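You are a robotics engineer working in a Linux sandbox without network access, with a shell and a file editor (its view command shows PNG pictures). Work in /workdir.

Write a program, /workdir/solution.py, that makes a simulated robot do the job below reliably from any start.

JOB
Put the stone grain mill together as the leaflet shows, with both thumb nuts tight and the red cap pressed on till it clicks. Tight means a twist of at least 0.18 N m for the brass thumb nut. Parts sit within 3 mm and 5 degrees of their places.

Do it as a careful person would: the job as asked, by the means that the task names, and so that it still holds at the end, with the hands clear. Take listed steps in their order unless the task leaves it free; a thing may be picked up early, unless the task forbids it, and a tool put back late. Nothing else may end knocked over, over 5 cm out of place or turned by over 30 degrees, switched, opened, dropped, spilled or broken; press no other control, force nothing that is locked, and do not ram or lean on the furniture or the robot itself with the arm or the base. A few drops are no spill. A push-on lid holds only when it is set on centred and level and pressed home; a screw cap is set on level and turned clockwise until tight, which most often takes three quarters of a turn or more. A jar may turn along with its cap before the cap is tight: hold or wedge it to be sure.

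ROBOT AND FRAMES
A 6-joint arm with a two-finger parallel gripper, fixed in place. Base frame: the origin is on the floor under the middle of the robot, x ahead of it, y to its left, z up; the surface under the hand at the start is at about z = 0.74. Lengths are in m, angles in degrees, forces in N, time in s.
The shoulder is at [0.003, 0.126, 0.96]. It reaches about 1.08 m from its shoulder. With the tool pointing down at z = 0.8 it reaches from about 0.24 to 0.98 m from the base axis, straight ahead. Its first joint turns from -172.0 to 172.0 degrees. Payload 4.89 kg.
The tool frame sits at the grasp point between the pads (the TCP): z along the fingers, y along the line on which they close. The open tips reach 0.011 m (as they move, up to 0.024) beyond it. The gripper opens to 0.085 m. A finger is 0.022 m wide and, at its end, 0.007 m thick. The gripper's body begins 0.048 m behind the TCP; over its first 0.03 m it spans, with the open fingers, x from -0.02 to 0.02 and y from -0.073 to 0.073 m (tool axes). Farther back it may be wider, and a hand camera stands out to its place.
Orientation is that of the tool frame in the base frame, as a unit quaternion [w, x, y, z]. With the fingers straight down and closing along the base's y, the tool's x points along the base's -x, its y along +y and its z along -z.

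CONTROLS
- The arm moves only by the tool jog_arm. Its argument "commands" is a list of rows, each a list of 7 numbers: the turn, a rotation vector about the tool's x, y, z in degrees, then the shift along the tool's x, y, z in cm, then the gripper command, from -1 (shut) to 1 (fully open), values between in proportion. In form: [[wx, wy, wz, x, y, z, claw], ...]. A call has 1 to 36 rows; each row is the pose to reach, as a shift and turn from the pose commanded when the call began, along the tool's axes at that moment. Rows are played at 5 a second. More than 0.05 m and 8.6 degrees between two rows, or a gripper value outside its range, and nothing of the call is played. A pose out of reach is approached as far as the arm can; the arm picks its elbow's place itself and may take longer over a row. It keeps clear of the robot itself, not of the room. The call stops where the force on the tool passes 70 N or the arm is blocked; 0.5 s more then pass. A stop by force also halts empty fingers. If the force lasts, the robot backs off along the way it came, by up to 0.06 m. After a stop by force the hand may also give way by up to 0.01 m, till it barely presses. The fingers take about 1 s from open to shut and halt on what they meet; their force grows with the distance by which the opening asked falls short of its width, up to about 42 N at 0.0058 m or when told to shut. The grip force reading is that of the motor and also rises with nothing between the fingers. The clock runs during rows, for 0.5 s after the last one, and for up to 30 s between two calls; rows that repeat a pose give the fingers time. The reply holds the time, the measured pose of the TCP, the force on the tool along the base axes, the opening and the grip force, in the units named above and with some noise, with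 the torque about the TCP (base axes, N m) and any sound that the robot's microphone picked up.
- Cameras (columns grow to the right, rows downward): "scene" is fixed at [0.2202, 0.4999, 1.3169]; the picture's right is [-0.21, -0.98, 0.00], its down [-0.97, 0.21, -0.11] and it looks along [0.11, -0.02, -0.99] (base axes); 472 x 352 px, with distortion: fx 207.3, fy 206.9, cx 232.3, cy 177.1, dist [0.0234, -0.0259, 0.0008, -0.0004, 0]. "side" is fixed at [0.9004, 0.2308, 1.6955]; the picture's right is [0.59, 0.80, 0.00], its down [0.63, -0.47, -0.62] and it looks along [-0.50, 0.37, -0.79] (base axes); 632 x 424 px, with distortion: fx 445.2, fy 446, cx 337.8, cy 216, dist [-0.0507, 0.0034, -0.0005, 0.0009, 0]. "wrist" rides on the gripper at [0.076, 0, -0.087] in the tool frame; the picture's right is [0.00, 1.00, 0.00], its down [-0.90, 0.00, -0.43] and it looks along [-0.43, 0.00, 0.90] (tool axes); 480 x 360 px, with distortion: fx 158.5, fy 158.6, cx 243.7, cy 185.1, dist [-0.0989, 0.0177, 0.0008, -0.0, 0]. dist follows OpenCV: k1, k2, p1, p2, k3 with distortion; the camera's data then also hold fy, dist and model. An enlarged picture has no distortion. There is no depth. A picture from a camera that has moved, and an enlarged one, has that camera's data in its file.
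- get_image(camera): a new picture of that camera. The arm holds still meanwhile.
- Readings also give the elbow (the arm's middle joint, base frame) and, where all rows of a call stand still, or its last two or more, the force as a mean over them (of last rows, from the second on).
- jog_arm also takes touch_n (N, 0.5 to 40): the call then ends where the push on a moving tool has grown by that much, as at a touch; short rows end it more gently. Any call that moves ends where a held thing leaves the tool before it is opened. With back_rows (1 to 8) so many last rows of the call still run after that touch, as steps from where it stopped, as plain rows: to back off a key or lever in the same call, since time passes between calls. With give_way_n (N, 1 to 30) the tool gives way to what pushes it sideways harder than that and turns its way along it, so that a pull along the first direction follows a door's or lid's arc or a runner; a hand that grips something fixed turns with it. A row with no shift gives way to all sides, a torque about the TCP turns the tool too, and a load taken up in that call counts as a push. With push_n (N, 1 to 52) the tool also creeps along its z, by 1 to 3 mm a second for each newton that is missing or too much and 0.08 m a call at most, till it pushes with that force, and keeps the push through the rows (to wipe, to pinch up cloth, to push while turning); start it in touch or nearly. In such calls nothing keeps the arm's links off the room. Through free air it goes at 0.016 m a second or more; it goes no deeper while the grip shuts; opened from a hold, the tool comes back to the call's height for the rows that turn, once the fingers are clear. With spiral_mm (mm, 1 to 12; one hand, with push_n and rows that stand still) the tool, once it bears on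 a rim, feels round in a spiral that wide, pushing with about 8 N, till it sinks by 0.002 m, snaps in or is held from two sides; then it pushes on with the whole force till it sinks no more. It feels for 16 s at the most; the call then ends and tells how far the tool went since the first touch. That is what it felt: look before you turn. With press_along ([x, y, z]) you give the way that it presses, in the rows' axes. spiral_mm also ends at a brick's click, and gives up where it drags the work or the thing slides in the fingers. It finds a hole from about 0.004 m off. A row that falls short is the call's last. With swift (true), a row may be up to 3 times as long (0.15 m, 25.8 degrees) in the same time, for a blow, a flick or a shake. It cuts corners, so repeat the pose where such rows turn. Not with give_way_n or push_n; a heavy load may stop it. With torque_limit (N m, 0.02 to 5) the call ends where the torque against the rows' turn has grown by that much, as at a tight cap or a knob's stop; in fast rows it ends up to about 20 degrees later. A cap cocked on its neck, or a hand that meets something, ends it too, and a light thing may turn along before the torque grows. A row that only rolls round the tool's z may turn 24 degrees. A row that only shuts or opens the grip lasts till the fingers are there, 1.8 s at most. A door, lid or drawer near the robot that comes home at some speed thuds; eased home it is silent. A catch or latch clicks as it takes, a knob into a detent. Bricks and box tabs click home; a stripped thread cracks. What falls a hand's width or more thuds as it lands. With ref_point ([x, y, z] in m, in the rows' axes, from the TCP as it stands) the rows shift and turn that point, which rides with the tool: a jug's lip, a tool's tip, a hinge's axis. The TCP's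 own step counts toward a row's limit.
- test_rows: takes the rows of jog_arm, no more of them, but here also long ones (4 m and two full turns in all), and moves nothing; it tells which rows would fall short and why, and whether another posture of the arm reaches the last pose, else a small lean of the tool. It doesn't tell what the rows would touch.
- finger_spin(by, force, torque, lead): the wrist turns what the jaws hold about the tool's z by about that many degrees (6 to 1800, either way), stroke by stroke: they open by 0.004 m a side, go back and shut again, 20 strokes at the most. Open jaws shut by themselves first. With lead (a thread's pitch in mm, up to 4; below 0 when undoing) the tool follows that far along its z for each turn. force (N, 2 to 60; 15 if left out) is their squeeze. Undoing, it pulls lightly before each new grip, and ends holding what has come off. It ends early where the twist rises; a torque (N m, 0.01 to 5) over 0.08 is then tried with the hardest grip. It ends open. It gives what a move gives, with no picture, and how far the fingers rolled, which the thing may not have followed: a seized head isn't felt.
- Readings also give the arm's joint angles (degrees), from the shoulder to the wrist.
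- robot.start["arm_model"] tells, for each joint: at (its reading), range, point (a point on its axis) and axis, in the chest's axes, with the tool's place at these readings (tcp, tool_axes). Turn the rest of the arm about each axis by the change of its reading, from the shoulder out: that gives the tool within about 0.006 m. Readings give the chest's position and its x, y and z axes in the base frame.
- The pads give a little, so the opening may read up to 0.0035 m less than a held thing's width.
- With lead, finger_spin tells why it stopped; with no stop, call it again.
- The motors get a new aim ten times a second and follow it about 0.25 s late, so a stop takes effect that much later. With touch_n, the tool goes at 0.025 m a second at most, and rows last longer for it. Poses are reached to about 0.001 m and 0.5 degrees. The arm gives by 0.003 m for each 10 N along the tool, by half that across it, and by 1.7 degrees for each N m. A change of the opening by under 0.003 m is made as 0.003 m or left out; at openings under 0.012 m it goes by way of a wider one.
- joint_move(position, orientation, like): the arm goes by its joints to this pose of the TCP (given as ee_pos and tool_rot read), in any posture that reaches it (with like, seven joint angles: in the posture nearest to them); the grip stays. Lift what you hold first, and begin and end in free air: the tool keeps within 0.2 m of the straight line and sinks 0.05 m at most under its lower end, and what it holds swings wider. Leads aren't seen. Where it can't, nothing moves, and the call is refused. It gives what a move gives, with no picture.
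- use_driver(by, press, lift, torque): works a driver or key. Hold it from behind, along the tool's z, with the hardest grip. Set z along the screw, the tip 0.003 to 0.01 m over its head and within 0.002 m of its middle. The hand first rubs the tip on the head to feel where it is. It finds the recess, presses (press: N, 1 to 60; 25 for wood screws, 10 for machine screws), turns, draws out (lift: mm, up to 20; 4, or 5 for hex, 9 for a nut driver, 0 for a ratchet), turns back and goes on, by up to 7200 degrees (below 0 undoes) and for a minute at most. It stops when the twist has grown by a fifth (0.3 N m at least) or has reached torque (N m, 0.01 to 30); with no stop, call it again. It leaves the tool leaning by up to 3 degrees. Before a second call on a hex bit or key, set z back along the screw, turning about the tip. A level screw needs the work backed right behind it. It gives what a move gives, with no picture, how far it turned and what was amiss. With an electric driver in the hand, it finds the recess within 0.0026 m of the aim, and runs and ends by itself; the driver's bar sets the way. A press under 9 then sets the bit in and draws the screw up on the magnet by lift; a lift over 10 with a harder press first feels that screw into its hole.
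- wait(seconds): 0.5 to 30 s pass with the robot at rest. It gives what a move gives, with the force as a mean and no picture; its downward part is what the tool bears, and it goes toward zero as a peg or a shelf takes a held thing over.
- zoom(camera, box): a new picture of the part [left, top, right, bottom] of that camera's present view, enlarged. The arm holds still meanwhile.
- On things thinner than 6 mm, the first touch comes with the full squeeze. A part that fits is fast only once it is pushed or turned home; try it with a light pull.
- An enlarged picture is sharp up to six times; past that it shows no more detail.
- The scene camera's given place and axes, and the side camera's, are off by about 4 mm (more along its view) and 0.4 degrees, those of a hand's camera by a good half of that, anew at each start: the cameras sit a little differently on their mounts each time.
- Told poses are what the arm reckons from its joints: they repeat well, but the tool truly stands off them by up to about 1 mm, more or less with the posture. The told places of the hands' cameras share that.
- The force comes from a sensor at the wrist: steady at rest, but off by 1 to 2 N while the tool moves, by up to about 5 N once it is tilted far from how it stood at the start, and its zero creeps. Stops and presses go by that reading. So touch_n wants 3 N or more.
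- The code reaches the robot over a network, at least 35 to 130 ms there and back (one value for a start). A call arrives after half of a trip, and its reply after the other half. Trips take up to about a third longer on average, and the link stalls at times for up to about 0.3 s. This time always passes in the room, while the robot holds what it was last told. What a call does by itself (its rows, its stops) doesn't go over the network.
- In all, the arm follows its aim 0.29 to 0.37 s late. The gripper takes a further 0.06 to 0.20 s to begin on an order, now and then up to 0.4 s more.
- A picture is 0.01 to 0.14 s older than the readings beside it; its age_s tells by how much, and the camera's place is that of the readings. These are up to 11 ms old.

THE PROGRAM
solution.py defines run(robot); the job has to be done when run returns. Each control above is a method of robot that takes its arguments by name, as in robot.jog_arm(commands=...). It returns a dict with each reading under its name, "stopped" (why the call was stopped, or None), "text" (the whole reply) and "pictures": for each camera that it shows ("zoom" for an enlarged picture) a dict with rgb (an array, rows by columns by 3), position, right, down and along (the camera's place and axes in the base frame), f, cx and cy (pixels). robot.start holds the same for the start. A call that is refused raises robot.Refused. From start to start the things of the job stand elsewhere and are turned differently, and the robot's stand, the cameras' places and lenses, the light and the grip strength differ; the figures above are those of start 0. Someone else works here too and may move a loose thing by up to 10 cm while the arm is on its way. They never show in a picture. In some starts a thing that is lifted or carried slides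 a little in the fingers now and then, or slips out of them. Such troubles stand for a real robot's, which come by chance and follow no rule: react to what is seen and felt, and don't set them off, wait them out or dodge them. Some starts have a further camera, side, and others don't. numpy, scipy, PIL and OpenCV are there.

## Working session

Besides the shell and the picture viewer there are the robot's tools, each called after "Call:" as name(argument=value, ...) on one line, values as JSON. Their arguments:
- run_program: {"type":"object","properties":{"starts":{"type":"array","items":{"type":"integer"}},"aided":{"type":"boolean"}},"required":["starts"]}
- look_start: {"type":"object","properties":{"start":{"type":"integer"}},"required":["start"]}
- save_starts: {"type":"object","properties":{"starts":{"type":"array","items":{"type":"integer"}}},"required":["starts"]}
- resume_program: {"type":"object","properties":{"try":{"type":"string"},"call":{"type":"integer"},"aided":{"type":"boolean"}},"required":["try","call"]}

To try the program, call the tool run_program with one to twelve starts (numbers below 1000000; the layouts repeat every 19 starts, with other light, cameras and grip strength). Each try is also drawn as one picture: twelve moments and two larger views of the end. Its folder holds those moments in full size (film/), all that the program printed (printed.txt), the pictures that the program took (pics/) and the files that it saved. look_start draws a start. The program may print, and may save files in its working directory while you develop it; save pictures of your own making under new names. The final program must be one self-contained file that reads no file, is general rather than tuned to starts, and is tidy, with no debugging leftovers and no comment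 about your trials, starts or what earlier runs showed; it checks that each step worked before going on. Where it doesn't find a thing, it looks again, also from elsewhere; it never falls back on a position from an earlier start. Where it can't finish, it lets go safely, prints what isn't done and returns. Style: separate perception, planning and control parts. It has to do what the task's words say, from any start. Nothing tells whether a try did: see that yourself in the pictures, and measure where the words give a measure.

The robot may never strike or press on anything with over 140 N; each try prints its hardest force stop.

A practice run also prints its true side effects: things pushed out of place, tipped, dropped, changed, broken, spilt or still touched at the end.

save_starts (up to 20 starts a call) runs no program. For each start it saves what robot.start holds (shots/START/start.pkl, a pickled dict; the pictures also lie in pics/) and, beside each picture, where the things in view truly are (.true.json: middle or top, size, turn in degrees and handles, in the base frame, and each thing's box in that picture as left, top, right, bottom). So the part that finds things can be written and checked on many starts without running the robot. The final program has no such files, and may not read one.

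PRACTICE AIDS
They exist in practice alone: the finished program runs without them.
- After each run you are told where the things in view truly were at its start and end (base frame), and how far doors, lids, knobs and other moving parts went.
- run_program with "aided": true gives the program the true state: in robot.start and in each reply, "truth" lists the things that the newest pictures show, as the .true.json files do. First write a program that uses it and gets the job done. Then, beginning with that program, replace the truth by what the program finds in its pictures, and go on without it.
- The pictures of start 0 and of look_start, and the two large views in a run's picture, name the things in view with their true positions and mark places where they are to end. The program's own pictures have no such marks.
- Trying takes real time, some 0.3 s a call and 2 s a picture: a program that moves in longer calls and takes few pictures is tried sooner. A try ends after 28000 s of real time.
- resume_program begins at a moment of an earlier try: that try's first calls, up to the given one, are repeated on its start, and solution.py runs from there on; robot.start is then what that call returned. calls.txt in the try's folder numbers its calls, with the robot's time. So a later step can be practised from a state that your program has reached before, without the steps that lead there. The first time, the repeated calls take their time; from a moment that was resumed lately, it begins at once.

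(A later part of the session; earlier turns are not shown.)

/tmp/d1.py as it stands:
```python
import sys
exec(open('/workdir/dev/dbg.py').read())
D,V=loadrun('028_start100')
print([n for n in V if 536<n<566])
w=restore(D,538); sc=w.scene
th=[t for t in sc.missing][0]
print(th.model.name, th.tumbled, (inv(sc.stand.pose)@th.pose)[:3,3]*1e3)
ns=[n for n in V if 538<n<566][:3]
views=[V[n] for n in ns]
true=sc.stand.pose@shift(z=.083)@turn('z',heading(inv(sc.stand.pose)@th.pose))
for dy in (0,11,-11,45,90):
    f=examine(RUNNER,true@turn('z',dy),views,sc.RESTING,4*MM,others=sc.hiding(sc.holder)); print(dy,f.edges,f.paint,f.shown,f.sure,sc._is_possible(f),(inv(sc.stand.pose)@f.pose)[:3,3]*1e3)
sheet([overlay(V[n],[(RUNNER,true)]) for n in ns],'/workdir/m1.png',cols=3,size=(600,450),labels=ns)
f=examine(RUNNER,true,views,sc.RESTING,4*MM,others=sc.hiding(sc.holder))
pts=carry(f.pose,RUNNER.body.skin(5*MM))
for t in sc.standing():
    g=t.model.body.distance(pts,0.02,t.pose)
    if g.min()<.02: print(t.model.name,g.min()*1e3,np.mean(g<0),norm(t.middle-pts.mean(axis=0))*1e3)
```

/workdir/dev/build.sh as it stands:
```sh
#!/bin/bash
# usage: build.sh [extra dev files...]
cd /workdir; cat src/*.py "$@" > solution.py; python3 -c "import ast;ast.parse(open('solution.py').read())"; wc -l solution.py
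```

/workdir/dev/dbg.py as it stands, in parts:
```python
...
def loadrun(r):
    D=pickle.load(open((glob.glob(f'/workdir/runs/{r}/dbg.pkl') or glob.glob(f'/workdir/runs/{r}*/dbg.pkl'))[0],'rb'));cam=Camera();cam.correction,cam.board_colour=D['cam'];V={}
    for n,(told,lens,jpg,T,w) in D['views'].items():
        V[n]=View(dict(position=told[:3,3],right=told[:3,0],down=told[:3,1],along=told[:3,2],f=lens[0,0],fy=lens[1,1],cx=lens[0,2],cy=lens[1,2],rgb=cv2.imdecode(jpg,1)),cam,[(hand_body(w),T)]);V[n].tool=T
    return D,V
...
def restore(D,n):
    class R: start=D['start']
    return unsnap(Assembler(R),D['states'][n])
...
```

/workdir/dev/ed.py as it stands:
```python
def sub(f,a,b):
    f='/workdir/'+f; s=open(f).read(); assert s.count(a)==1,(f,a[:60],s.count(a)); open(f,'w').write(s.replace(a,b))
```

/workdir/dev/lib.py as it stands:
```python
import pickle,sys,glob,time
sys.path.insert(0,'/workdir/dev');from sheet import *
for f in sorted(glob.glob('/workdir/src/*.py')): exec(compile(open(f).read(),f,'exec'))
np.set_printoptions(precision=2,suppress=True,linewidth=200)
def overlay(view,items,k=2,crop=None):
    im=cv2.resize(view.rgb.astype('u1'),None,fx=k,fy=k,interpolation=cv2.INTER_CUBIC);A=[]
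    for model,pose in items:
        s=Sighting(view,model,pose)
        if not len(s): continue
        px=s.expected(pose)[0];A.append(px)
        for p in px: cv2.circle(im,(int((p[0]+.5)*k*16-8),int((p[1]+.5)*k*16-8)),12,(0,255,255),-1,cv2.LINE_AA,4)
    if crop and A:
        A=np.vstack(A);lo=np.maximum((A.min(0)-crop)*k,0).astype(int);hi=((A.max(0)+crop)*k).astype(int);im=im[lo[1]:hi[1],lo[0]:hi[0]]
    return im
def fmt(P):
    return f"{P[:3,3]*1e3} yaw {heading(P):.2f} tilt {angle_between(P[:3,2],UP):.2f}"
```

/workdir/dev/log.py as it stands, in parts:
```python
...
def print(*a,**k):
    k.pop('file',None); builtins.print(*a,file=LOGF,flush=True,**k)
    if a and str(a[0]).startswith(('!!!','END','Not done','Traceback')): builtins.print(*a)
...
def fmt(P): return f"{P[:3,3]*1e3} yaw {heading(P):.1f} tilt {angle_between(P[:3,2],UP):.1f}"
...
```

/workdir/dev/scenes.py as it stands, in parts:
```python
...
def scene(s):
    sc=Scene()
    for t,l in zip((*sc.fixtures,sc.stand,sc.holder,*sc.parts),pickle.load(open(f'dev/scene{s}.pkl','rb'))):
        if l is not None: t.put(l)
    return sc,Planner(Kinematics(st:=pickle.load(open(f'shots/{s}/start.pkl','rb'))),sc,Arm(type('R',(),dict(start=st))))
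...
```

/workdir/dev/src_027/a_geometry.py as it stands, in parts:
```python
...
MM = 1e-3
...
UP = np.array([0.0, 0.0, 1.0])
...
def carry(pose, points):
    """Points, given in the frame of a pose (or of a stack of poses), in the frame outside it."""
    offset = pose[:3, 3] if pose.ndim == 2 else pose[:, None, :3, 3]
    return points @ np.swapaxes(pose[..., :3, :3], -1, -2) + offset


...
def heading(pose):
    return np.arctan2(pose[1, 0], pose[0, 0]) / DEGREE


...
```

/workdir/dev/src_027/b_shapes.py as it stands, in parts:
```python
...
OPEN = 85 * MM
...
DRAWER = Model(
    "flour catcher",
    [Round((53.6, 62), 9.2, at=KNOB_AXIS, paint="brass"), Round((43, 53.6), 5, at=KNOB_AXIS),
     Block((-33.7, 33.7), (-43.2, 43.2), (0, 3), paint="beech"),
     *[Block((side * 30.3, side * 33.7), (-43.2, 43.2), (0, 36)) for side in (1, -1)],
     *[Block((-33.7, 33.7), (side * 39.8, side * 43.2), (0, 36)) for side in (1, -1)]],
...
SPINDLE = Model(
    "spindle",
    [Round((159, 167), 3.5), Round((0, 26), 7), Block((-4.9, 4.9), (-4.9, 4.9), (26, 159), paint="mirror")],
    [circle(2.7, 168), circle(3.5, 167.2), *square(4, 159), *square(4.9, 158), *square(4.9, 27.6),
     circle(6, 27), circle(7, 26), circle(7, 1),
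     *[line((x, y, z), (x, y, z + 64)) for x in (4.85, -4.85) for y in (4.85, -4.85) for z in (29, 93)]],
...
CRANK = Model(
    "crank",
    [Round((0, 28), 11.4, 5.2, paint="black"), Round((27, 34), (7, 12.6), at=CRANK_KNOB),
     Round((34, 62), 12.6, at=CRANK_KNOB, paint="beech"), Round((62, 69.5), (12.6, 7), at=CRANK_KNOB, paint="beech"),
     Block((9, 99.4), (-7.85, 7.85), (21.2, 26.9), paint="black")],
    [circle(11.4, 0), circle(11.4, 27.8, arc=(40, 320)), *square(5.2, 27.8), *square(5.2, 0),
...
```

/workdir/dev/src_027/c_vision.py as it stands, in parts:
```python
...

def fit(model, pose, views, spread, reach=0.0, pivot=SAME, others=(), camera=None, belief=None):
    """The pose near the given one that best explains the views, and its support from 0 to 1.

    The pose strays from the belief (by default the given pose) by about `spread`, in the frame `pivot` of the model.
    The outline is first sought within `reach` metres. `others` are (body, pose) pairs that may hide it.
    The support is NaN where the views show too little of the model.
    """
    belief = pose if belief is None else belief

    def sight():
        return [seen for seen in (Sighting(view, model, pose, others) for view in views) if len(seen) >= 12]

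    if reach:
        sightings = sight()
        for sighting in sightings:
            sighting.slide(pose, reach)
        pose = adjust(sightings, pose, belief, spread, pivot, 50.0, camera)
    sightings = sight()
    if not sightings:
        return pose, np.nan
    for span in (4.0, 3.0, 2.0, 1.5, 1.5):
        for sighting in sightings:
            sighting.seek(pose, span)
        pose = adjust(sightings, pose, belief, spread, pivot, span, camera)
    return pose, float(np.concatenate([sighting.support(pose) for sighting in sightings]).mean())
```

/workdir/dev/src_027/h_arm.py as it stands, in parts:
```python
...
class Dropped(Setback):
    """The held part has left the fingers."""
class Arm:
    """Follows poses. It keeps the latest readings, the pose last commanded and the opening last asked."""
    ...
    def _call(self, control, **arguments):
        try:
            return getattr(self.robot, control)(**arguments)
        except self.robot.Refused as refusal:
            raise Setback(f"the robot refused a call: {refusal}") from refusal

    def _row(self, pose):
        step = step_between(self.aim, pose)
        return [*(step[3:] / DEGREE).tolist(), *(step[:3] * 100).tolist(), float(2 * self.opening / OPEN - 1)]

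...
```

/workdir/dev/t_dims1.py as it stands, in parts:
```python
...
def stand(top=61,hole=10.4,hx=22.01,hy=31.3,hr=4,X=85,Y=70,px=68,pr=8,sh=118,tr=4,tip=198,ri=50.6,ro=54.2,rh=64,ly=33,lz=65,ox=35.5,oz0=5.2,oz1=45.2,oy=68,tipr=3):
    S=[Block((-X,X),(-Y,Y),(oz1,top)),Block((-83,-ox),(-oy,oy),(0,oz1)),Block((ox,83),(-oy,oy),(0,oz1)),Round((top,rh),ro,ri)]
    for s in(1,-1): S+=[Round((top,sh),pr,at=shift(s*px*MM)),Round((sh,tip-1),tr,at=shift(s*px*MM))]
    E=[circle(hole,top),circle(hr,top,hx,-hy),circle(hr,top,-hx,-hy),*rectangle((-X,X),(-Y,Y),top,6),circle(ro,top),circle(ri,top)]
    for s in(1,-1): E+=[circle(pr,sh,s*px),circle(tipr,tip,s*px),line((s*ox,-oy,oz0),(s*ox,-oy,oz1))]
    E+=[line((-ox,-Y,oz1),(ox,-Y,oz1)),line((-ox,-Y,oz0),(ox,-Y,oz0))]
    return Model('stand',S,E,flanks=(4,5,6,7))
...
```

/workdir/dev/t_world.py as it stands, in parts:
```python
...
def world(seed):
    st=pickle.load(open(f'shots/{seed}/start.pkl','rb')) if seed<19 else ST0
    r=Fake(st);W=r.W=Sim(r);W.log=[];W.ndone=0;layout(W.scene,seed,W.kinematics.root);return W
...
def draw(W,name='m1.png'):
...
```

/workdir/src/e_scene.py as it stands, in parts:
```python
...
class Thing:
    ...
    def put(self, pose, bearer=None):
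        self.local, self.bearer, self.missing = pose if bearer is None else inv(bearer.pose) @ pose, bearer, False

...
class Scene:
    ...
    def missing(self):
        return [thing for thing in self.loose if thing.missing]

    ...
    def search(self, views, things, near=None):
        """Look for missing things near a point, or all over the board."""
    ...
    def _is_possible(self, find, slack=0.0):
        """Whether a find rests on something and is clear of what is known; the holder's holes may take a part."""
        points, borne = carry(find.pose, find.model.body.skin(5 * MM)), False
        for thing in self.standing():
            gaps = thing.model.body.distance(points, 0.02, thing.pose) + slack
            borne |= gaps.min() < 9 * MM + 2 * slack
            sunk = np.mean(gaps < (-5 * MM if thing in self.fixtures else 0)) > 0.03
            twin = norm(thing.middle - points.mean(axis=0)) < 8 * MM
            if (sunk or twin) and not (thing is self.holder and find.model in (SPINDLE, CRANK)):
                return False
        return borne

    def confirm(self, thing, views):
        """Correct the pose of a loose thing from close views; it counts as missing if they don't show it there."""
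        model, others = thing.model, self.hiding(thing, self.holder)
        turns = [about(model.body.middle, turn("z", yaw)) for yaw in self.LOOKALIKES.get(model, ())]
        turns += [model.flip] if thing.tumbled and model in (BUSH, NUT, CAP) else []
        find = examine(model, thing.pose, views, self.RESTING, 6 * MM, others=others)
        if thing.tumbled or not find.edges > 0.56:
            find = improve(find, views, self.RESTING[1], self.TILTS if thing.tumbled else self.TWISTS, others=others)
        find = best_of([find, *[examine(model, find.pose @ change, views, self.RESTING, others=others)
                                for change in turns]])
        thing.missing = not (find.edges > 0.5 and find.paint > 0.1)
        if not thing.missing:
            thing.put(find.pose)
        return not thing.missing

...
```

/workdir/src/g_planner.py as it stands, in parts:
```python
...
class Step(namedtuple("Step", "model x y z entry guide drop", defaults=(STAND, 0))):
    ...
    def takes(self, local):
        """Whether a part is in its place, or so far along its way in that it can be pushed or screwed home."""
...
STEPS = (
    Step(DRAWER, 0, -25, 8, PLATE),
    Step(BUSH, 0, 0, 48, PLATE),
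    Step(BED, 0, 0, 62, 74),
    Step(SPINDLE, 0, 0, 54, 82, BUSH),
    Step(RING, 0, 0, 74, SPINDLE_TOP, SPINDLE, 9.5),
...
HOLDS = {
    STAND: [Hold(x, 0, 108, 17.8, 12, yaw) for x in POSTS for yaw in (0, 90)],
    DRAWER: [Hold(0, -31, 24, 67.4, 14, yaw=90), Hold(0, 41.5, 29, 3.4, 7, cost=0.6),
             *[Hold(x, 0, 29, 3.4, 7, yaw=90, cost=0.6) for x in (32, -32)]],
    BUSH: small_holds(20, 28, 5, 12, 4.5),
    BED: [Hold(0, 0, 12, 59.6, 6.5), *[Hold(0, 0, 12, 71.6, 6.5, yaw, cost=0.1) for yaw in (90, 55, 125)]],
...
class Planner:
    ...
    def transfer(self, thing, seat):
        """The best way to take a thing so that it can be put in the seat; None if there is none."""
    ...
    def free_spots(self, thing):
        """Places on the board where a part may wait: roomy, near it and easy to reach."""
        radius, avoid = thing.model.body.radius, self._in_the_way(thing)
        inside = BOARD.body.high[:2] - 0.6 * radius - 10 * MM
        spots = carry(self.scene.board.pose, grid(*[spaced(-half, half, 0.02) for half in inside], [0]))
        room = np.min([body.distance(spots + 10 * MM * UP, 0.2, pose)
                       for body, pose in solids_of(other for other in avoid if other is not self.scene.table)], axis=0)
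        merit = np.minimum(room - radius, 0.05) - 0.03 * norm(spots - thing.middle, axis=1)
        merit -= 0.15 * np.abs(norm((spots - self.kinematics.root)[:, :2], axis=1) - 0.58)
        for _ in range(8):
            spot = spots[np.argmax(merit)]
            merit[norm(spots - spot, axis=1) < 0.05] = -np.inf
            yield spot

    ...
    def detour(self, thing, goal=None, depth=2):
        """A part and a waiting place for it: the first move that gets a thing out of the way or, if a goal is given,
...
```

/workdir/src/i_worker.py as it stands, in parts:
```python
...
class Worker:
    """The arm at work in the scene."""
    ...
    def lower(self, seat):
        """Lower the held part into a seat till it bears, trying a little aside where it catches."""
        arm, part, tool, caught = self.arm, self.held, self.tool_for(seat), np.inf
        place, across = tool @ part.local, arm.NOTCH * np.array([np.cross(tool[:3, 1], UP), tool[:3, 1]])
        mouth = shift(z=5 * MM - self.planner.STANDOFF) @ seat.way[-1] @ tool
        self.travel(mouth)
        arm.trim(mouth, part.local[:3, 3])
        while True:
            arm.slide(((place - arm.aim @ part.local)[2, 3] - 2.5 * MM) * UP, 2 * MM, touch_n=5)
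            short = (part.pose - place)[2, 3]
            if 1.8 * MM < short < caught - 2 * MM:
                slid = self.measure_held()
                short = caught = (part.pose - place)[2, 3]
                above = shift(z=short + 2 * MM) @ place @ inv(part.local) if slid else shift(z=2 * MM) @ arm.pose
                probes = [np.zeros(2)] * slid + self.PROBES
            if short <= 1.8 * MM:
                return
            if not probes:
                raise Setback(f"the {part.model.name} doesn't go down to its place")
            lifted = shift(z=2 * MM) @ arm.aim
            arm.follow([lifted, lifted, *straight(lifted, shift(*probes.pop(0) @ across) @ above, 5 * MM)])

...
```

```bash
cd /workdir; cp -r src dev/src_028; cat > /tmp/e1.py <<'E'
exec(open('/workdir/dev/ed.py').read())
sub('src/e_scene.py','''            sunk = np.mean(gaps < (-5 * MM if thing in self.fixtures else 0)) > 0.03
            twin = norm(thing.middle - points.mean(axis=0)) < 8 * MM
            if (sunk or twin) and not (thing is self.holder and find.model in (SPINDLE, CRANK)):
''','''            play = 5 * MM if thing in self.fixtures else 2 * MM * (thing in self.mill)
            twin = norm(thing.middle - points.mean(axis=0)) < 8 * MM and (thing.model is find.model or not play)
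            if (twin or np.mean(gaps < -play) > 0.03) and not (thing is self.holder and find.model in (SPINDLE, CRANK)):
''')
sub('src/e_scene.py','''        thing.missing = not (find.edges > 0.5 and find.paint > 0.1)
''','''        thing.missing = not (find.edges > 0.5 and find.paint > 0.1 and find.shown > 0.12)
''')
sub('src/i_worker.py','''        """Lower the held part into a seat till it bears, trying a little aside where it catches."""
''','''        """Lower the held part into a seat till it bears, trying a little aside where it catches.

        A part that won't go the last few millimetres is left to settle by itself."""
''')
sub('src/i_worker.py','''            if short <= 1.8 * MM:
                return
''','''            if short <= 1.8 * MM or short < 9 * MM and not probes:
                return
''')
sub('src/c_vision.py',''', others=(), camera=None, belief=None):''',''', others=(), camera=None):''')
sub('src/c_vision.py','''    The pose strays from the belief (by default the given pose) by about `spread`, in the frame `pivot` of the model.
''','''    The pose strays from the given one by about `spread`, in the frame `pivot` of the model.
''')
sub('src/c_vision.py','''    belief = pose if belief is None else belief
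''','''    belief = pose
''')
E
python3 /tmp/e1.py; grep -h "see .* s0\.[01]" runs/027*/log.txt | awk '{print $2,$3}' | sort | uniq -c; cat dev/t_world.py; cat dev/t_fallen.py | head -60
```

```text
      1 stand #438
      1 stand #442
      2 stand #456
      1 stand #462
      1 stand #465
      1 stand #471
      1 stand #482
      1 stand #485
      1 stand #489
      1 stand #493
      1 stand #505
      1 stand #509
      1 stand #511
      1 stand #522
      2 stand #535
      1 stand #536
      1 stand #538
      1 stand #560
      1 stand #565
      1 stand #566
      1 stand #573
      1 stand #596
      2 stand #606
      1 stand #620
      1 stand #628
      1 stand #633
      1 stand #634
      1 stand #635
      1 stand #723
      1 stand #748
      1 stand #76
# whole job, offline, with perfect perception and a kinematic robot; random layouts
exec(open('/workdir/dev/lib.py').read())
import traceback,copy
REAL=[pickle.load(open(f'dev/scene{s}.pkl','rb')) for s in range(19)]
ST0=pickle.load(open('shots/0/start.pkl','rb'))
NOM={DRAWER:[(-145,-95)],BUSH:[(-45,-30)],BED:[(-355,5)],RING:[(-335,-105)],RUNNER:[(-240,5)],CASING:[(190,95)],HOPPER:[(335,95)],SLEEVE:[(60,-80),(150,-80)],BRIDGE:[(260,-15)],NUT:[(230,-90),(300,-80)],CAP:[(80,-90)],CRANK:[(-150,30)]}
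def gap(a,b):
    return min(b.model.body.distance(a.skin*[1,1,0]+(b.middle[2])*UP,.05,b.pose).min(),a.model.body.distance(b.skin*[1,1,0]+a.middle[2]*UP,.05,a.pose).min())
def flat_gap(a,b):
    ha,hb=(cv2.convexHull(t.skin[:,:2].astype('f4')) for t in (a,b))
    if norm((a.middle-b.middle)[:2])>a.model.body.radius+b.model.body.radius+.03: return .03
    ea=np.vstack([spaced(p,q,.004) for p,q in zip(ha[:,0],np.roll(ha[:,0],1,0))]);eb=np.vstack([spaced(p,q,.004) for p,q in zip(hb[:,0],np.roll(hb[:,0],1,0))])
    return min(min(-cv2.pointPolygonTest(hb,tuple(map(float,p)),True) for p in ea),min(-cv2.pointPolygonTest(ha,tuple(map(float,p)),True) for p in eb))
def layout(sc,seed,root):
    things=(*sc.fixtures,sc.stand,sc.holder,*sc.parts)
    if seed<19:
        for t,l in zip(things,REAL[seed]): t.put(l)
        return
    R=np.random.default_rng(seed)
    while True:
        B=shift(root[0]+R.choice([270,270,320,370,420,470])*MM,root[1]+R.choice([450,500,550,600,650])*MM,.752)
        S=B@shift(R.uniform(-80,50)*MM,(R.uniform(25,140) if R.random()<.85 else R.uniform(-100,25))*MM)@turn('z',R.choice([0,90,180,-90])+R.uniform(-25,25))
        if norm(S[:2,3]-root[:2])<.86 and norm(carry(B,np.array([.38,.1,0]))[:2]-root[:2])<1.09: break
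    sc._set_board(B);sc.stand.put(S);sc.holder.put(B@shift(-.338,.12));sc.leaflet.put(B@shift(R.uniform(120,310)*MM,R.uniform(208,308)*MM,-.007)@turn('z',R.uniform(-12,17)))
    if min(flat_gap(sc.stand,o) for o in (sc.holder,sc.leaflet))<GAP: return layout(sc,seed+100000,root)
    done=[sc.stand,sc.holder,sc.leaflet];k={}
    sc.parts[3].put(sc.holder.pose@shift(z=4*MM)@turn('z',R.uniform(0,90)))
    for t in sorted(sc.parts,key=lambda t:-t.model.body.radius*(t.model is not CRANK)):
        m=t.model
        if m is SPINDLE: continue
        if m is CRANK:
            u=R.random()
            if u<.45: t.put(sc.holder.pose@shift(56.2*MM,0,4*MM));continue
            if u<.6:
                i=R.choice([2,6,15,13]);P=inv(REAL[i][0])@REAL[i][5+13];t.put(B@P)
                if all(flat_gap(t,o)>.006 for o in done if o is not sc.holder and o is not sc.leaflet): continue
        n=NOM[m][k.get(m,0)];k[m]=k.get(m,0)+1
        for i in range(3000):
            rad={BED:60,RUNNER:10,CASING:50,HOPPER:55,RING:90,DRAWER:160,BRIDGE:110}.get(m,190)+i*.3
            p=np.array(n)+R.uniform(-1,1,2)*rad
            if norm((carry(B,np.r_[p*MM,0])-root)[:2])>(1.0 if m is BRIDGE else 1.075) or abs(p[0])>400 or not -165<p[1]<135: continue
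            yaw=R.uniform(0,360) if m not in(BED,RUNNER,BRIDGE) or R.random()<.3 else R.uniform(-3,3)
            rest=m.rests[R.integers(1,3)] if m is CRANK else SAME
            rest=shift(*-carry(rest,m.body.middle)*[1,1,0])@rest
            t.put(B@shift(*p*MM)@turn('z',yaw)@rest)
            if all(flat_gap(t,o)>GAP for o in done): break
        done.append(t)
GAP=.013
class Fake:
    class Refused(Exception): pass
    def __init__(s,start): s.start=start;s.n=0;s.t=0
    def reply(s,P,w,stop=None,text=''):
        s.n+=1;return dict(ee_pos=P[:3,3].copy(),tool_rot=np.roll(Rotation.from_matrix(P[:3,:3]).as_quat(),1),grip_width=w,ft_force=[0,0,2.],stopped=stop,text=text)
    def jog_arm(s,commands,**g):
        W=s.W;a=W.arm;last=np.zeros(7)
        for r in commands:
            r=np.array(r);assert norm(r[3:6]-last[3:6])<5.01 and (Rotation.from_rotvec(r[:3]*DEGREE)*Rotation.from_rotvec(last[:3]*DEGREE).inv()).magnitude()<8.6*DEGREE,('row too long',r,last);last=r
        P=a.aim@nudge(np.r_[r[3:6]/100,r[:3]*DEGREE])
        if np.isnan(W.kinematics.solve([P])).any(): W.log.append('UNREACHED');P=a.pose
        w=a.opening or (W.last_transfer.hold.width if W.grasping or W.held else 0)
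        return s.reply(P,w,text='snap'*(g.get('touch_n',0)>=15))
    def finger_spin(s,**k):
        W=s.W;p=W.placed[W.step];p.local=W.step.place;return s.reply(W.arm.pose,.035,'torque asked')
Scene.confirm=lambda s,t,v:(setattr(t,'missing',False),True)[1];Scene.review=Scene.confirm_stand=Scene.refine_guide=lambda *a:True
Scene.find_fitted=lambda s,p,v,w:Find(p.model,p.pose,1,1,1)
def _search(s,v,things,near=None):
    for t in things: t.missing=False
Scene.search=_search
class Sim(Assembler):
    grasping=False
    def look(s,*a,**k): return None
    def robot_n(s): return len(s.planner.stand_way)
    def survey(s):
        s.rise(.34);s.sweep_board();s.look_around(s.scene.stand.middle-0.02*UP,(-130,-65,0,65,130),0.3,0.115)
    def measure_held(s): return False
    def plan_transfer(s,*a): s.last_transfer=super().plan_transfer(*a);return s.last_transfer
    def grasp(s,t,seat):
        s.grasping=True
        try: super().grasp(t,seat)
        finally: s.grasping=False
        if t is s.scene.stand: s.log.append('stand%d '%s.robot_n()+str((step_between(t.pose,seat.poses[0])[[0,1,5]]*[1e3,1e3,57.3]).round()))
        elif s.last_transfer.cost>1.5: s.log.append('%s cost %.1f'%(t.model.name,s.last_transfer.cost))
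    def let_go(s,b=None):
        t=super().let_go(b)
        if b is None and t is not s.scene.stand: t.put(shift(z=2.5*MM)@t.pose)
        return t
    def set_down(s,seat): s.log.append('park '+s.held.model.name);super().set_down(seat)
    def regroup(s): s.log.append('!'+str(s.setback));super().regroup()
    def do(s,st): s.step=st;super().do(st);s.ndone+=1
def world(seed):
    st=pickle.load(open(f'shots/{seed}/start.pkl','rb')) if seed<19 else ST0
    r=Fake(st);W=r.W=Sim(r);W.log=[];W.ndone=0;layout(W.scene,seed,W.kinematics.root);return W
def sim(seed):
    W=world(seed);t0=time.process_time();sc=W.scene;B=inv(sc.board.pose)
    head='%d root %s stand %s yaw %.0f r %.0f'%(seed,(carry(B,W.kinematics.root)[:2]*1e3).round(),((B@sc.stand.pose)[:2,3]*1e3).round(),heading(sc.stand.pose),norm((sc.stand.pose[:3,3]-W.kinematics.root)[:2])*1e3)
    import io,contextlib
    with contextlib.redirect_stdout(io.StringIO()):
        try: W.assemble()
        except Exception: W.log.append(traceback.format_exc(limit=-2))
    L=[l for i,l in enumerate(W.log) if not i or l!=W.log[i-1]]
    print('OK  ' if W.ndone==15 else 'FAIL',head,'%.0fs'%(time.process_time()-t0),'; '.join(L)[:700],flush=True);return W
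def draw(W,name='m1.png'):
    sc=W.scene;B=inv(sc.board.pose);im=np.full((700,1100,3),255,'u1');px=lambda p:np.c_[550+p[:,0]*1e3,330-p[:,1]*1e3].astype(int)
    cv2.rectangle(im,(550-419,330-169),(550+419,330+169),(0,0,0))
    for t in (sc.leaflet,sc.stand,sc.holder,*sc.parts):
        p=carry(B,t.skin);q=px(p)
        for (x,y),z in zip(q,p[:,2]): cv2.circle(im,(int(x),int(y)),1,(int(min(z*1500,255)),90,int(max(200-z*1500,0))),-1)
        cv2.putText(im,t.model.name[:8],tuple(map(int,px(carry(B,t.middle)[None])[0])),0,.4,(0,0,0))
    a=px(carry(B@sc.stand.pose,np.array([[0,0,0],[0,-.2,0]])));cv2.arrowedLine(im,tuple(map(int,a[0])),tuple(map(int,a[1])),(0,150,0),2)
    cv2.imwrite(name,im)
if 't_world' in sys.argv[0]:
    for a in sys.argv[1:]:
        lo,_,hi=a.partition('-')
        for s in range(int(lo),int(hi or lo)+1): sim(s)
exec(open('/workdir/dev/t_fetch.py').read())
rng=np.random.default_rng(int(sys.argv[1]))
for st in dict((s.model,s) for s in STEPS).values():
    for ri,rest in enumerate(st.model.rests):
        if ri==0 and st.model is not CRANK: continue
        for k in range(1 if ri==2 and st.model.period==0 else 5):
            s=rng.integers(19);sc,pl=scene(s)
            if not pl.stand_suits(sc.stand.pose): sc.stand.put(pl.stand_goal())
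            for p in STEPS[:STEPS.index(st)]: [t for t in sc.loose if t.model is p.model][0].put(sc.stand.pose@p.place,sc.stand)
            th=[t for t in sc.loose if t.model is st.model][0]
            for t in sc.loose:
                if t.model is st.model and t is not th: t.put(sc.stand.pose@shift(68*MM,0,st.z*MM),sc.stand)
            th.missing=True
            while True:
                P=sc.board.pose@shift(rng.uniform(-.35,.35),rng.uniform(-.15,.15))@turn('z',rng.uniform(0,360))@rest
                if sc._is_possible(Find(st.model,P,1,1,1)): break
            th.put(P);o=[];t0=time.time();fetch_sim(sc,pl,st,o);print(st.model.name,ri,'L%d'%s,'d%.0f'%(norm((P-sc.stand.pose)[:2,3])*1e3),'%.0fs'%(time.time()-t0),*o,flush=True)
```

```bash
cd /workdir; grep -c OK /tmp/w1.txt /tmp/w2.txt; cat > /tmp/d5.py <<'E'
import sys
sys.argv=['x']
exec(open('/workdir/dev/t_world.py').read())
ims=[]
for s in (131,209,215,100):
    W=world(s); draw(W,'/tmp/a.png'); im=cv2.imread('/tmp/a.png'); B=inv(W.scene.board.pose)
    cv2.putText(im,str(s)+' root '+str((carry(B,W.kinematics.root)[:2]*1e3).round()),(10,30),0,.8,(0,0,0)); ims.append(im[:560])
cv2.imwrite('m1.png',np.vstack([np.hstack(ims[:2]),np.hstack(ims[2:])]))
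for s in range(19):
    W=world(s); B=inv(W.scene.board.pose); print(s,(carry(B,W.kinematics.root)[:2]*1e3).round(),'stand',((B@W.scene.stand.pose)[:2,3]*1e3).round(),round(heading(W.scene.stand.pose)),'bridge',((B@W.scene.parts[10].pose)[:2,3]*1e3).round(),round(heading(W.scene.parts[10].pose)),'r %.0f'%(norm((W.scene.parts[10].middle-W.kinematics.root)[:2])*1e3))
E
python3 /tmp/d5.py
```

```text
/tmp/w1.txt:51
/tmp/w2.txt:51
0 [-269. -500.] stand [39. -6.] 177 bridge [ 217. -159.] 180 r 594
1 [-371. -600.] stand [42. 71.] -88 bridge [261. -15.] 0 r 861
2 [-271. -501.] stand [-0. 70.] 0 bridge [350. -49.] 10 r 768
3 [-270. -650.] stand [-19.  61.] -10 bridge [260. -15.] 0 r 828
4 [-421. -500.] stand [  2. -95.] -98 bridge [260. -15.] 0 r 836
5 [-370. -499.] stand [-0. 70.] 0 bridge [260. -15.] 0 r 795
6 [-470. -449.] stand [23. 62.] 65 bridge [381. -19.] 4 r 953
7 [-271. -450.] stand [-48. 134.] -172 bridge [312. -82.] 79 r 689
8 [-270. -549.] stand [31. 71.] 86 bridge [260. -15.] 0 r 753
9 [-321. -650.] stand [-25.  70.] -94 bridge [ 200. -147.] -1 r 724
10 [-420. -651.] stand [23. 83.] 11 bridge [226.   9.] 2 r 923
11 [-420. -600.] stand [-75.  50.] 178 bridge [261. -15.] 0 r 897
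12 [-270. -650.] stand [-63. 138.] -4 bridge [180. -90.] 115 r 718
13 [-270. -500.] stand [ 2. 34.] -178 bridge [260. -15.] 0 r 718
14 [-270. -599.] stand [-58. 108.] 13 bridge [296.  -3.] 166 r 822
15 [-320. -550.] stand [-0. 70.] 0 bridge [152. -50.] 2 r 687
16 [-321. -549.] stand [-0. 70.] 0 bridge [246.  10.] 5 r 797
17 [-271. -600.] stand [-70.  34.] -179 bridge [260. -15.] 0 r 790
18 [-321. -650.] stand [23. 30.] 23 bridge [261. -15.] 0 r 861
```

View /workdir/m1.png

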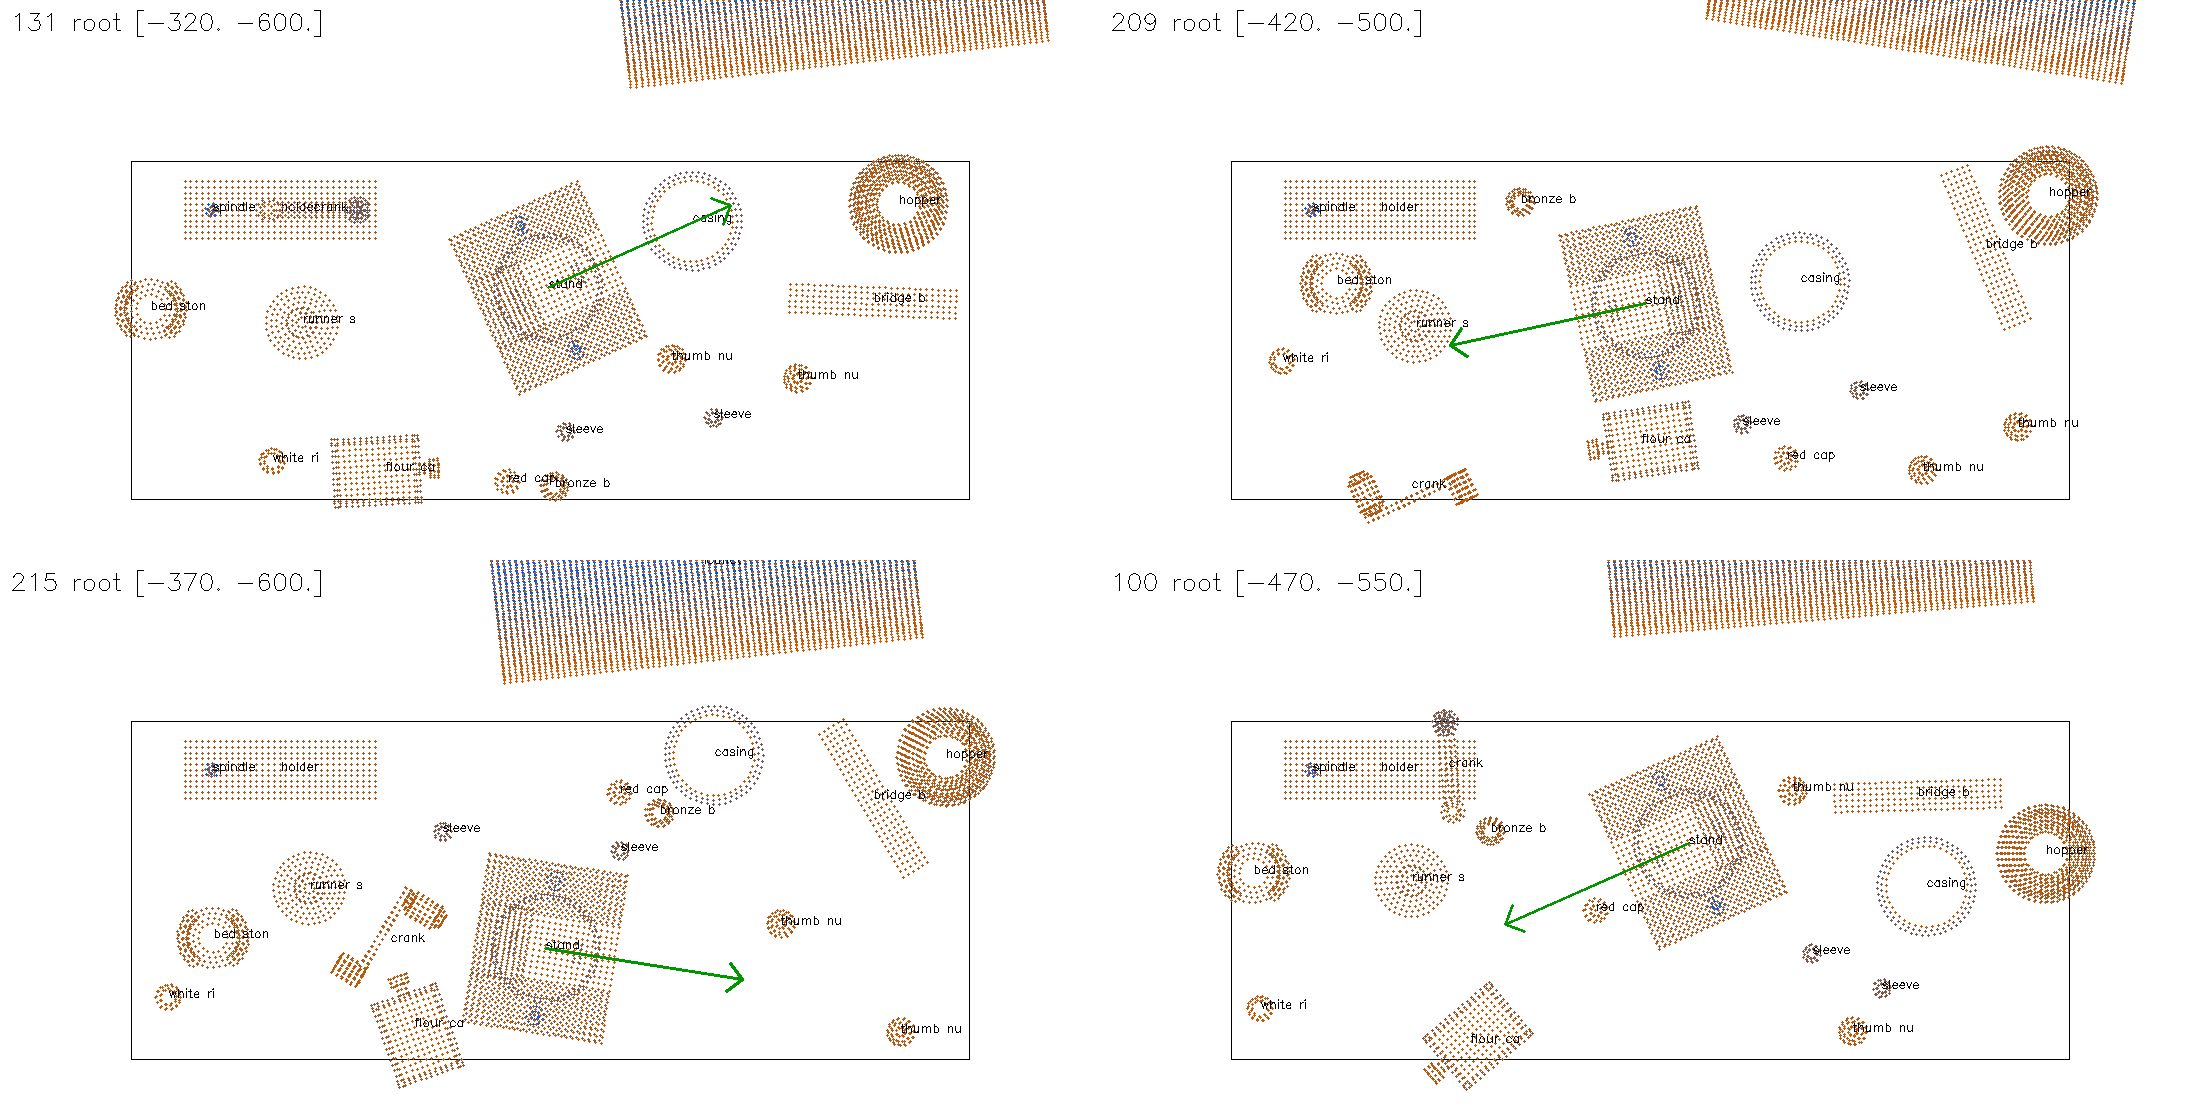

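```bash
cd /workdir; cat > /tmp/d6.py <<'E'
import sys
sys.argv=['x']
exec(open('/workdir/dev/t_world.py').read())
W=world(131); sc=W.scene; pl=W.planner; B=inv(sc.board.pose)
for i in range(4):
    t=pl.transfer(sc.drawer,pl.seat(STEPS[0])); print(t.cost,HOLDS[DRAWER].index(t.hold),[b.model.name for b in t.blockers],'give',fmt(inv(sc.stand.pose)@t.give))
    if not t.blockers: break
    th,seat=pl.detour(t.blockers[0]); th.put(seat.poses[0]); print(' parked',th.model.name,carry(B,th.middle)*1e3,carry(inv(sc.stand.pose),th.middle)*1e3)
E
python3 /tmp/d6.py
```

```text
7.854245550089402 0 ['casing'] give [ -0.   -93.64  37.39] yaw 90.00 tilt 172.00
 parked casing [-138.1   -28.81   29.  ] [ -8.66 153.37  29.  ]
5.422245550089403 0 ['casing'] give [ -0.   -93.64  37.39] yaw 90.00 tilt 172.00
 parked casing [-138.1   -28.81   29.  ] [ -8.66 153.37  29.  ]
5.422245550089403 0 ['casing'] give [ -0.   -93.64  37.39] yaw 90.00 tilt 172.00
 parked casing [-138.1   -28.81   29.  ] [ -8.66 153.37  29.  ]
5.422245550089403 0 ['casing'] give [ -0.   -93.64  37.39] yaw 90.00 tilt 172.00
 parked casing [-138.1   -28.81   29.  ] [ -8.66 153.37  29.  ]
```

```bash
cd /workdir; cat > /tmp/e2.py <<'E'
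exec(open('/workdir/dev/ed.py').read())
sub('src/g_planner.py','''        """Places on the board where a part may wait: roomy, near it and easy to reach."""''','''        """Other places on the board where a part may wait: roomy, not far from it and easy to reach."""''')
sub('src/g_planner.py','''        merit = np.minimum(room - radius, 0.05) - 0.03 * norm(spots - thing.middle, axis=1)
''','''        away = norm(spots - thing.middle, axis=1)
        merit = np.minimum(room - radius, 0.05) - 0.03 * away - 0.05 * (away < 0.1)
''')
sub('src/e_scene.py','''            play = 5 * MM if thing in self.fixtures else 2 * MM * (thing in self.mill)
            twin = norm(thing.middle - points.mean(axis=0)) < 8 * MM and (thing.model is find.model or not play)
            if (twin or np.mean(gaps < -play) > 0.03) and not (thing is self.holder and find.model in (SPINDLE, CRANK)):
''','''            nests = thing in self.mill and thing.model is not find.model
            sunk = np.mean(gaps < (-5 * MM if thing in self.fixtures else -2 * MM * nests)) > 0.03
            twin = norm(thing.middle - points.mean(axis=0)) < 8 * MM and not nests
            if (sunk or twin) and not (thing is self.holder and find.model in (SPINDLE, CRANK)):
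''')
sub('src/e_scene.py','''        """Whether a find rests on something and is clear of what is known; the holder's holes may take a part."""''',
'''        """Whether a find rests on something and is clear of what is known; the mill and the holder may take a part."""''')
E
python3 /tmp/e2.py; python3 /tmp/d6.py; python3 dev/t_world.py 131; python3 /tmp/d1.py | head -7
cat > /tmp/d7.py <<'E'
exec(open('/workdir/dev/dbg.py').read())
D,V=loadrun('028_start100')
w=restore(D,538); sc=w.scene; th=sc.missing[0]
last=th.middle*[1,1,0]+sc.ground*UP
t=time.time(); sc.search([V[n] for n in (540,542,544)],sc.missing,last); print(th.missing,fmt(inv(sc.stand.pose)@th.pose),STEPS[5].takes(inv(sc.stand.pose)@th.pose),time.time()-t)
E
python3 /tmp/d7.py
```

```text
7.854245550089402 0 ['casing'] give [ -0.   -93.64  37.39] yaw 90.00 tilt 172.00
 parked casing [-138.1   -28.81   29.  ] [ -8.66 153.37  29.  ]
5.422245550089403 0 ['casing'] give [ -0.   -93.64  37.39] yaw 90.00 tilt 172.00
 parked casing [-374.84  -86.43   29.  ] [ 36.16 392.86  29.  ]
0.5582455500894026 0 [] give [ -0.   -93.64  37.39] yaw 90.00 tilt 172.00
OK   131 root [-320. -600.] stand [-2. 42.] yaw 114 r 717 57s park casing
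[540, 542, 544, 546, 548, 550, 552, 554, 556, 558, 560, 562, 564]
runner stone True [ -0.43   0.83 240.06]
0 0.7146642593389134 0.7162399783635126 0.8848684210526315 True True [-0.52 -0.66 81.77]
11 0.7434214453478458 0.7154915303982124 0.8848684210526315 True True [-0.47 -0.66 81.78]
-11 0.691780438927028 0.7148767646643344 0.8717105263157895 True True [-0.52 -0.64 81.67]
45 0.6476972245371317 0.7190042851808123 0.8618421052631579 True True [-0.44 -0.75 81.92]
90 0.6791807571769662 0.7166165119513613 0.8552631578947368 True True [-0.51 -0.68 81.86]
False [-0.46 -0.55 81.62] yaw 11.21 tilt 0.27 True 34.38457107543945
```

```bash
cd /workdir; ls dev/*.py | tr '\n' ' '; for f in dev/x6.py dev/x7.py dev/x8.py dev/x9.py; do echo "== $f"; head -c 900 $f; done; grep -h "SETBACK" runs/02[3-8]*/log.txt runs/023*/printed.txt 2>/dev/null| sed -E 's/ #[0-9]+//' | sort | uniq -c | sort -rn | head -30
```

```text
dev/alib.py dev/base.py dev/dbg.py dev/dims.py dev/dims3.py dev/ed.py dev/fit0.py dev/kin.py dev/lib.py dev/log.py dev/mosaic.py dev/old_b_models.py dev/resume.py dev/scenes.py dev/sheet.py dev/surveys.py dev/t_board.py dev/t_board2.py dev/t_c1.py dev/t_c2.py dev/t_c3.py dev/t_c4.py dev/t_c5.py dev/t_cal.py dev/t_dims1.py dev/t_dims2.py dev/t_edges.py dev/t_fallen.py dev/t_fetch.py dev/t_find.py dev/t_grip.py dev/t_hand.py dev/t_hand2.py dev/t_kin.py dev/t_l.py dev/t_leaf.py dev/t_map.py dev/t_nan.py dev/t_ortho.py dev/t_paint.py dev/t_plan.py dev/t_plan2.py dev/t_plan3.py dev/t_plan4.py dev/t_scene.py dev/t_show.py dev/t_show2.py dev/t_stand.py dev/t_stats.py dev/t_world.py dev/tab.py dev/truths.py dev/unsnap.py dev/x1.py dev/x10.py dev/x2.py dev/x3.py dev/x4.py dev/x5.py dev/x6.py dev/x7.py dev/x8.py dev/x9.py == dev/x6.py

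np.set_printoptions(precision=2, suppress=True, linewidth=200)
def run(robot):
    arm=Arm(robot); rng=np.random.default_rng(0)
    def err(): return step_between(arm.aim,arm.pose)*[1e3,1e3,1e3,57.3,57.3,57.3]
    H=shift(0.35,0.62,0.98)@turn('z',40)@turn('y',180)
    arm.follow(straight(arm.aim,H,0.03)); print('first',err())
    for k in range(3): arm.follow([arm.aim],rest=3); print('rest',err())
    print('hops same goal')
    for k in range(6):
        arm.follow([H@shift(*rng.normal(size=3)*0.004),H]); print(err())
    print('z hops same goal')
    for k in range(4):
        arm.follow([H@shift(z=-0.003),H]); print(err())
    print('1.5mm steps down')
    for k in range(10):
        arm.follow([arm.aim@shift(z=0.0015)]); print(err())
    print('touch_n moves 10 mm')
    for k in range(5):
        arm.follow(straight(arm.aim,arm.aim@shift(z=0.01),0.005),touch_n=4); print(err())
    p== dev/x7.py

import pickle,re
np.set_printoptions(precision=2, suppress=True, linewidth=200)
def run(robot):
    arm=Arm(robot); K=Kinematics(robot.start); out=[]
    def test(J):
        P=K.chain(np.array(J,float))[0]
        try: return robot.test_rows(commands=[arm._row(p) for p in P])['text']
        except robot.Refused as e: return 'REF '+str(e)
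    j0=K.solve([arm.pose])[0]
    H=[45,10,90,100,90,0]
    arm.follow(K.sweep(arm.pose,K.chain(np.array([H],float))[0][0]))
    print(test([[b,10,90,100,90,0] for b in range(50,170,10)]))
    for lift in range(-45,81,10):
        el=100 if lift<40 else 60
        lead=[[45,l,el,l+el,90,0] for l in np.linspace(10,lift,4)] if lift>-10 else [[-40,10,el,10+el,90,0]]+[[-40,l,el,l+el,90,0] for l in np.linspace(0,lift,3)]
        b0=lead[-1][0]; J=lead+[[b,lift,el,lift+el,90,0] for b in np.arange(b0,b0+124,4)]
        t=test(J); m=re.search(r'rows? (\d+)',t== dev/x8.py

np.set_printoptions(precision=2, suppress=True, linewidth=200)
def run(robot):
    w=Worker(robot); a=w.arm; P0=a.pose; rng=np.random.default_rng(1)
    print('start',(camera_pose(robot.start['pictures']['wrist'])-P0@LENS)[:3,3]*1e3)
    for i in range(14):
        g=shift(*rng.uniform(-.08,.08,2),rng.uniform(0,.08))@P0@turn('z',rng.uniform(-120,120))@turn('y',rng.uniform(-30,40))
        if not w.planner.reachable([g])[0]: continue
        rows=w.kinematics.sweep(a.pose,g); a.aim=a.pose; a.follow(rows+rows[-1:])
        A=a.pose
        c1=camera_pose(robot.zoom(camera='wrist',box=[200,150,280,210])['pictures']['zoom'])
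        a.reading=robot.wait(seconds=1); B=a.pose
        c2=camera_pose(robot.get_image(camera='wrist')['pictures']['wrist'])
        a.reading=robot.wait(seconds=1); C=a.pose
        print(i,'B-A',(B-A)[:3,3]*1e3,'C-B',(C-B)[:3,3]*1e3,'c1-A',(c1-A@LENS)[:3,3]*1e3,'c2-== dev/x9.py

# forced: wall hold on the drawer, big move of the stand, off-centre bridge
HOLDS[BRIDGE][:]=HOLDS[BRIDGE][1:]
_sv=Worker.survey;Y0=[]
def sv(w):
    _sv(w);Y0.append(w.scene.stand.pose)
    A=list(HOLDS[DRAWER]);k=1+int(w.arm.robot.start['ee_pos'][0]*1e4)%3
    for k in (k,k%3+1,(k+1)%3+1):
        HOLDS[DRAWER][:]=[A[k]];grips_for.cache_clear();print('!!! wall hold',k)
        try: w.move_aside(w.scene.drawer);break
        except Setback as e:
            print('!!! wall',e)
            if w.held: w.put_away()
    HOLDS[DRAWER][:]=A;grips_for.cache_clear()
Worker.survey=sv
_ss=Planner.stand_suits
def ss(p,pose):
    d=step_between(Y0[0],pose);return abs(d[5])>50*DEGREE and norm(d[:2])>.055 and _ss(p,pose)
Planner.stand_suits=ss
_st=Planner.stand_stage
def st(p):
    s=_st(p);print('!!! stage: at',stepf(Y0[0],p.scene.stand.pose)[[0,1,5]],'to',s and stepf(Y0[0],s.poses[0])[[0,1,5]],'go     42 !!! SETBACK the thumb nut doesn't get tight: the twist at the wrist rose to the torque asked for
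     42 !!! SETBACK the red cap doesn't click
     15 !!! SETBACK no way is found to bring the crank to its place
     14 !!! SETBACK the spindle doesn't go down to its place
     12 !!! SETBACK the part has slipped out of the fingers
     10 !!! SETBACK the flour catcher doesn't go in
      7 !!! SETBACK no way is found to bring the white ring to its place
      5 !!! SETBACK no way is found to move the runner stone
      4 !!! SETBACK the white ring isn't where it was
      4 !!! SETBACK the white ring can't be brought to its place
      4 !!! SETBACK the stand isn't where it was slid to
      4 !!! SETBACK no clear way for the arm
      3 !!! SETBACK the flour catcher isn't seen in its place
      2 !!! SETBACK things aren't where they were
      2 !!! SETBACK the thumb nut doesn't go down to its place
      2 !!! SETBACK the thumb nut doesn't get tight: None
      2 !!! SETBACK the runner stone isn't where it was
      2 !!! SETBACK the runner stone doesn't go down to its place
      2 !!! SETBACK the flour catcher isn't where it was
      2 !!! SETBACK the fingers missed the hopper
      2 !!! SETBACK the fingers missed the casing
      2 !!! SETBACK the bronze bush isn't where it was
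      2 !!! SETBACK the bronze bush doesn't go down to its place
      2 !!! SETBACK the bridge bar doesn't go down to its place
      2 !!! SETBACK the bed stone isn't found
      2 !!! SETBACK the bed stone doesn't go down to its place
      1 !!! SETBACK there is no room to take the crank
      1 !!! SETBACK the white ring isn't seen in its place
      1 !!! SETBACK the crank isn't where it was
      1 !!! SETBACK the crank isn't seen in its place
```

```bash
cd /workdir; grep -H -B3 -A4 "SETBACK the part has slipped" runs/02[4-8]*/log.txt | grep -E "left the tool|found|MISSING|place \[|pick \[" | cut -c1-230
```

```text
runs/026_start61/log.txt-    #99 jog_ar [8] stopped in row 3: the held thing left the tool; the commanded pose is now the measured one at[-187.12 -163.23   26.92] F=[ 0.3 -0.1 -0.6] T=[ 0.03  0.06 -0.01] w=0.0 
runs/026_start61/log.txt-   bronze bush found [345.45 611.25  14.31] yaw -1.6 tilt 4.4 cpu 19 [([0.345, 0.61, 0.765], 0)]
runs/027_start82/log.txt-    #284 jog_ar [8] stopped in row 4: the held thing left the tool; the commanded pose is now the measured one at[-162.32  215.63   38.39] F=[-0.8 -0.4 -0.8] T=[-0.04 -0.13  0.12] w=0.0 
runs/027_start82/log.txt-   runner stone found [288.35 453.01  16.81] yaw -0.1 tilt 0.7 cpu 14 [([0.289, 0.454, 0.768], 0)]
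runs/028_start100/log.txt-    #536 jog_ar [8] stopped in row 12: the held thing left the tool; the commanded pose is now the measured one at[ -0.43   0.83 240.06] F=[-0.3 -1.  -2.3] T=[ 0.02  0.1  -0.01] w=0.0 
runs/028_start100/log.txt-   runner stone found [534.74 744.03  18.82] yaw 82.7 tilt 4.8 cpu 68 [([0.389, 0.492, 0.851], 0)]
runs/028_start95/log.txt-place ['crank'] #969 t=2076
runs/028_start95/log.txt-    #970 jog_ar [] stopped in row 25: the held thing left the tool; the commanded pose is now the measured one at[149.07  90.44 195.09] F=[-0.2 -0.4 -0.4] T=[ 0.07 -0.03  0.02] w=0.0 ['heard: thud']
runs/028_start95/log.txt-   crank found [221.3  623.3   12.32] yaw -137.9 tilt 85.0 cpu 48 [([0.221, 0.623, 0.764], 87)]
runs/028_start95/log.txt-pick ['crank'] #978 t=2093
```

```bash
cd /workdir; cat > dev/x11.py <<'E'

# forced drops while carrying
RNG=[];PLAN={};LEFT=[None]
_g=Worker.grasp
def g_(w,thing,seat):
    _g(w,thing,seat)
    if not RNG:
        RNG.append(np.random.default_rng(int(w.arm.robot.start['pictures']['wrist']['rgb'].sum())))
        for i in RNG[0].choice(15,3,replace=False): PLAN[w.scene.parts[i]]=int(RNG[0].integers(3,30))
    LEFT[0]=PLAN.pop(thing,None)
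Worker.grasp=g_
_f=Arm.follow
def f_(a,poses,rest=2,**guard):
    if a.loaded and LEFT[0] is not None and len(poses):
        if len(poses)<LEFT[0]: LEFT[0]-=len(poses)
        else:
            k=LEFT[0]; LEFT[0]=None
            rows=[a._row(p) for p in poses[:k]]; a.opening=min(W.hold.width+12*MM,OPEN)
            rows+=[a._row(p) for p in (poses+poses[-1:]*3)[k:k+3]]
            a.loaded=False; a.reading=a._call('jog_arm',commands=rows); a.aim=a.pose
            print('!!! FORCED DROP',W.held.model.name,(inv(W.scene.stand.pose)@W.held.pose)[:3,3]*1e3)
            raise Dropped('forced')
    return _f(a,poses,rest,**guard)
Arm.follow=f_
E
dev/build.sh dev/log.py dev/x11.py
```

```text
2479 solution.py
```

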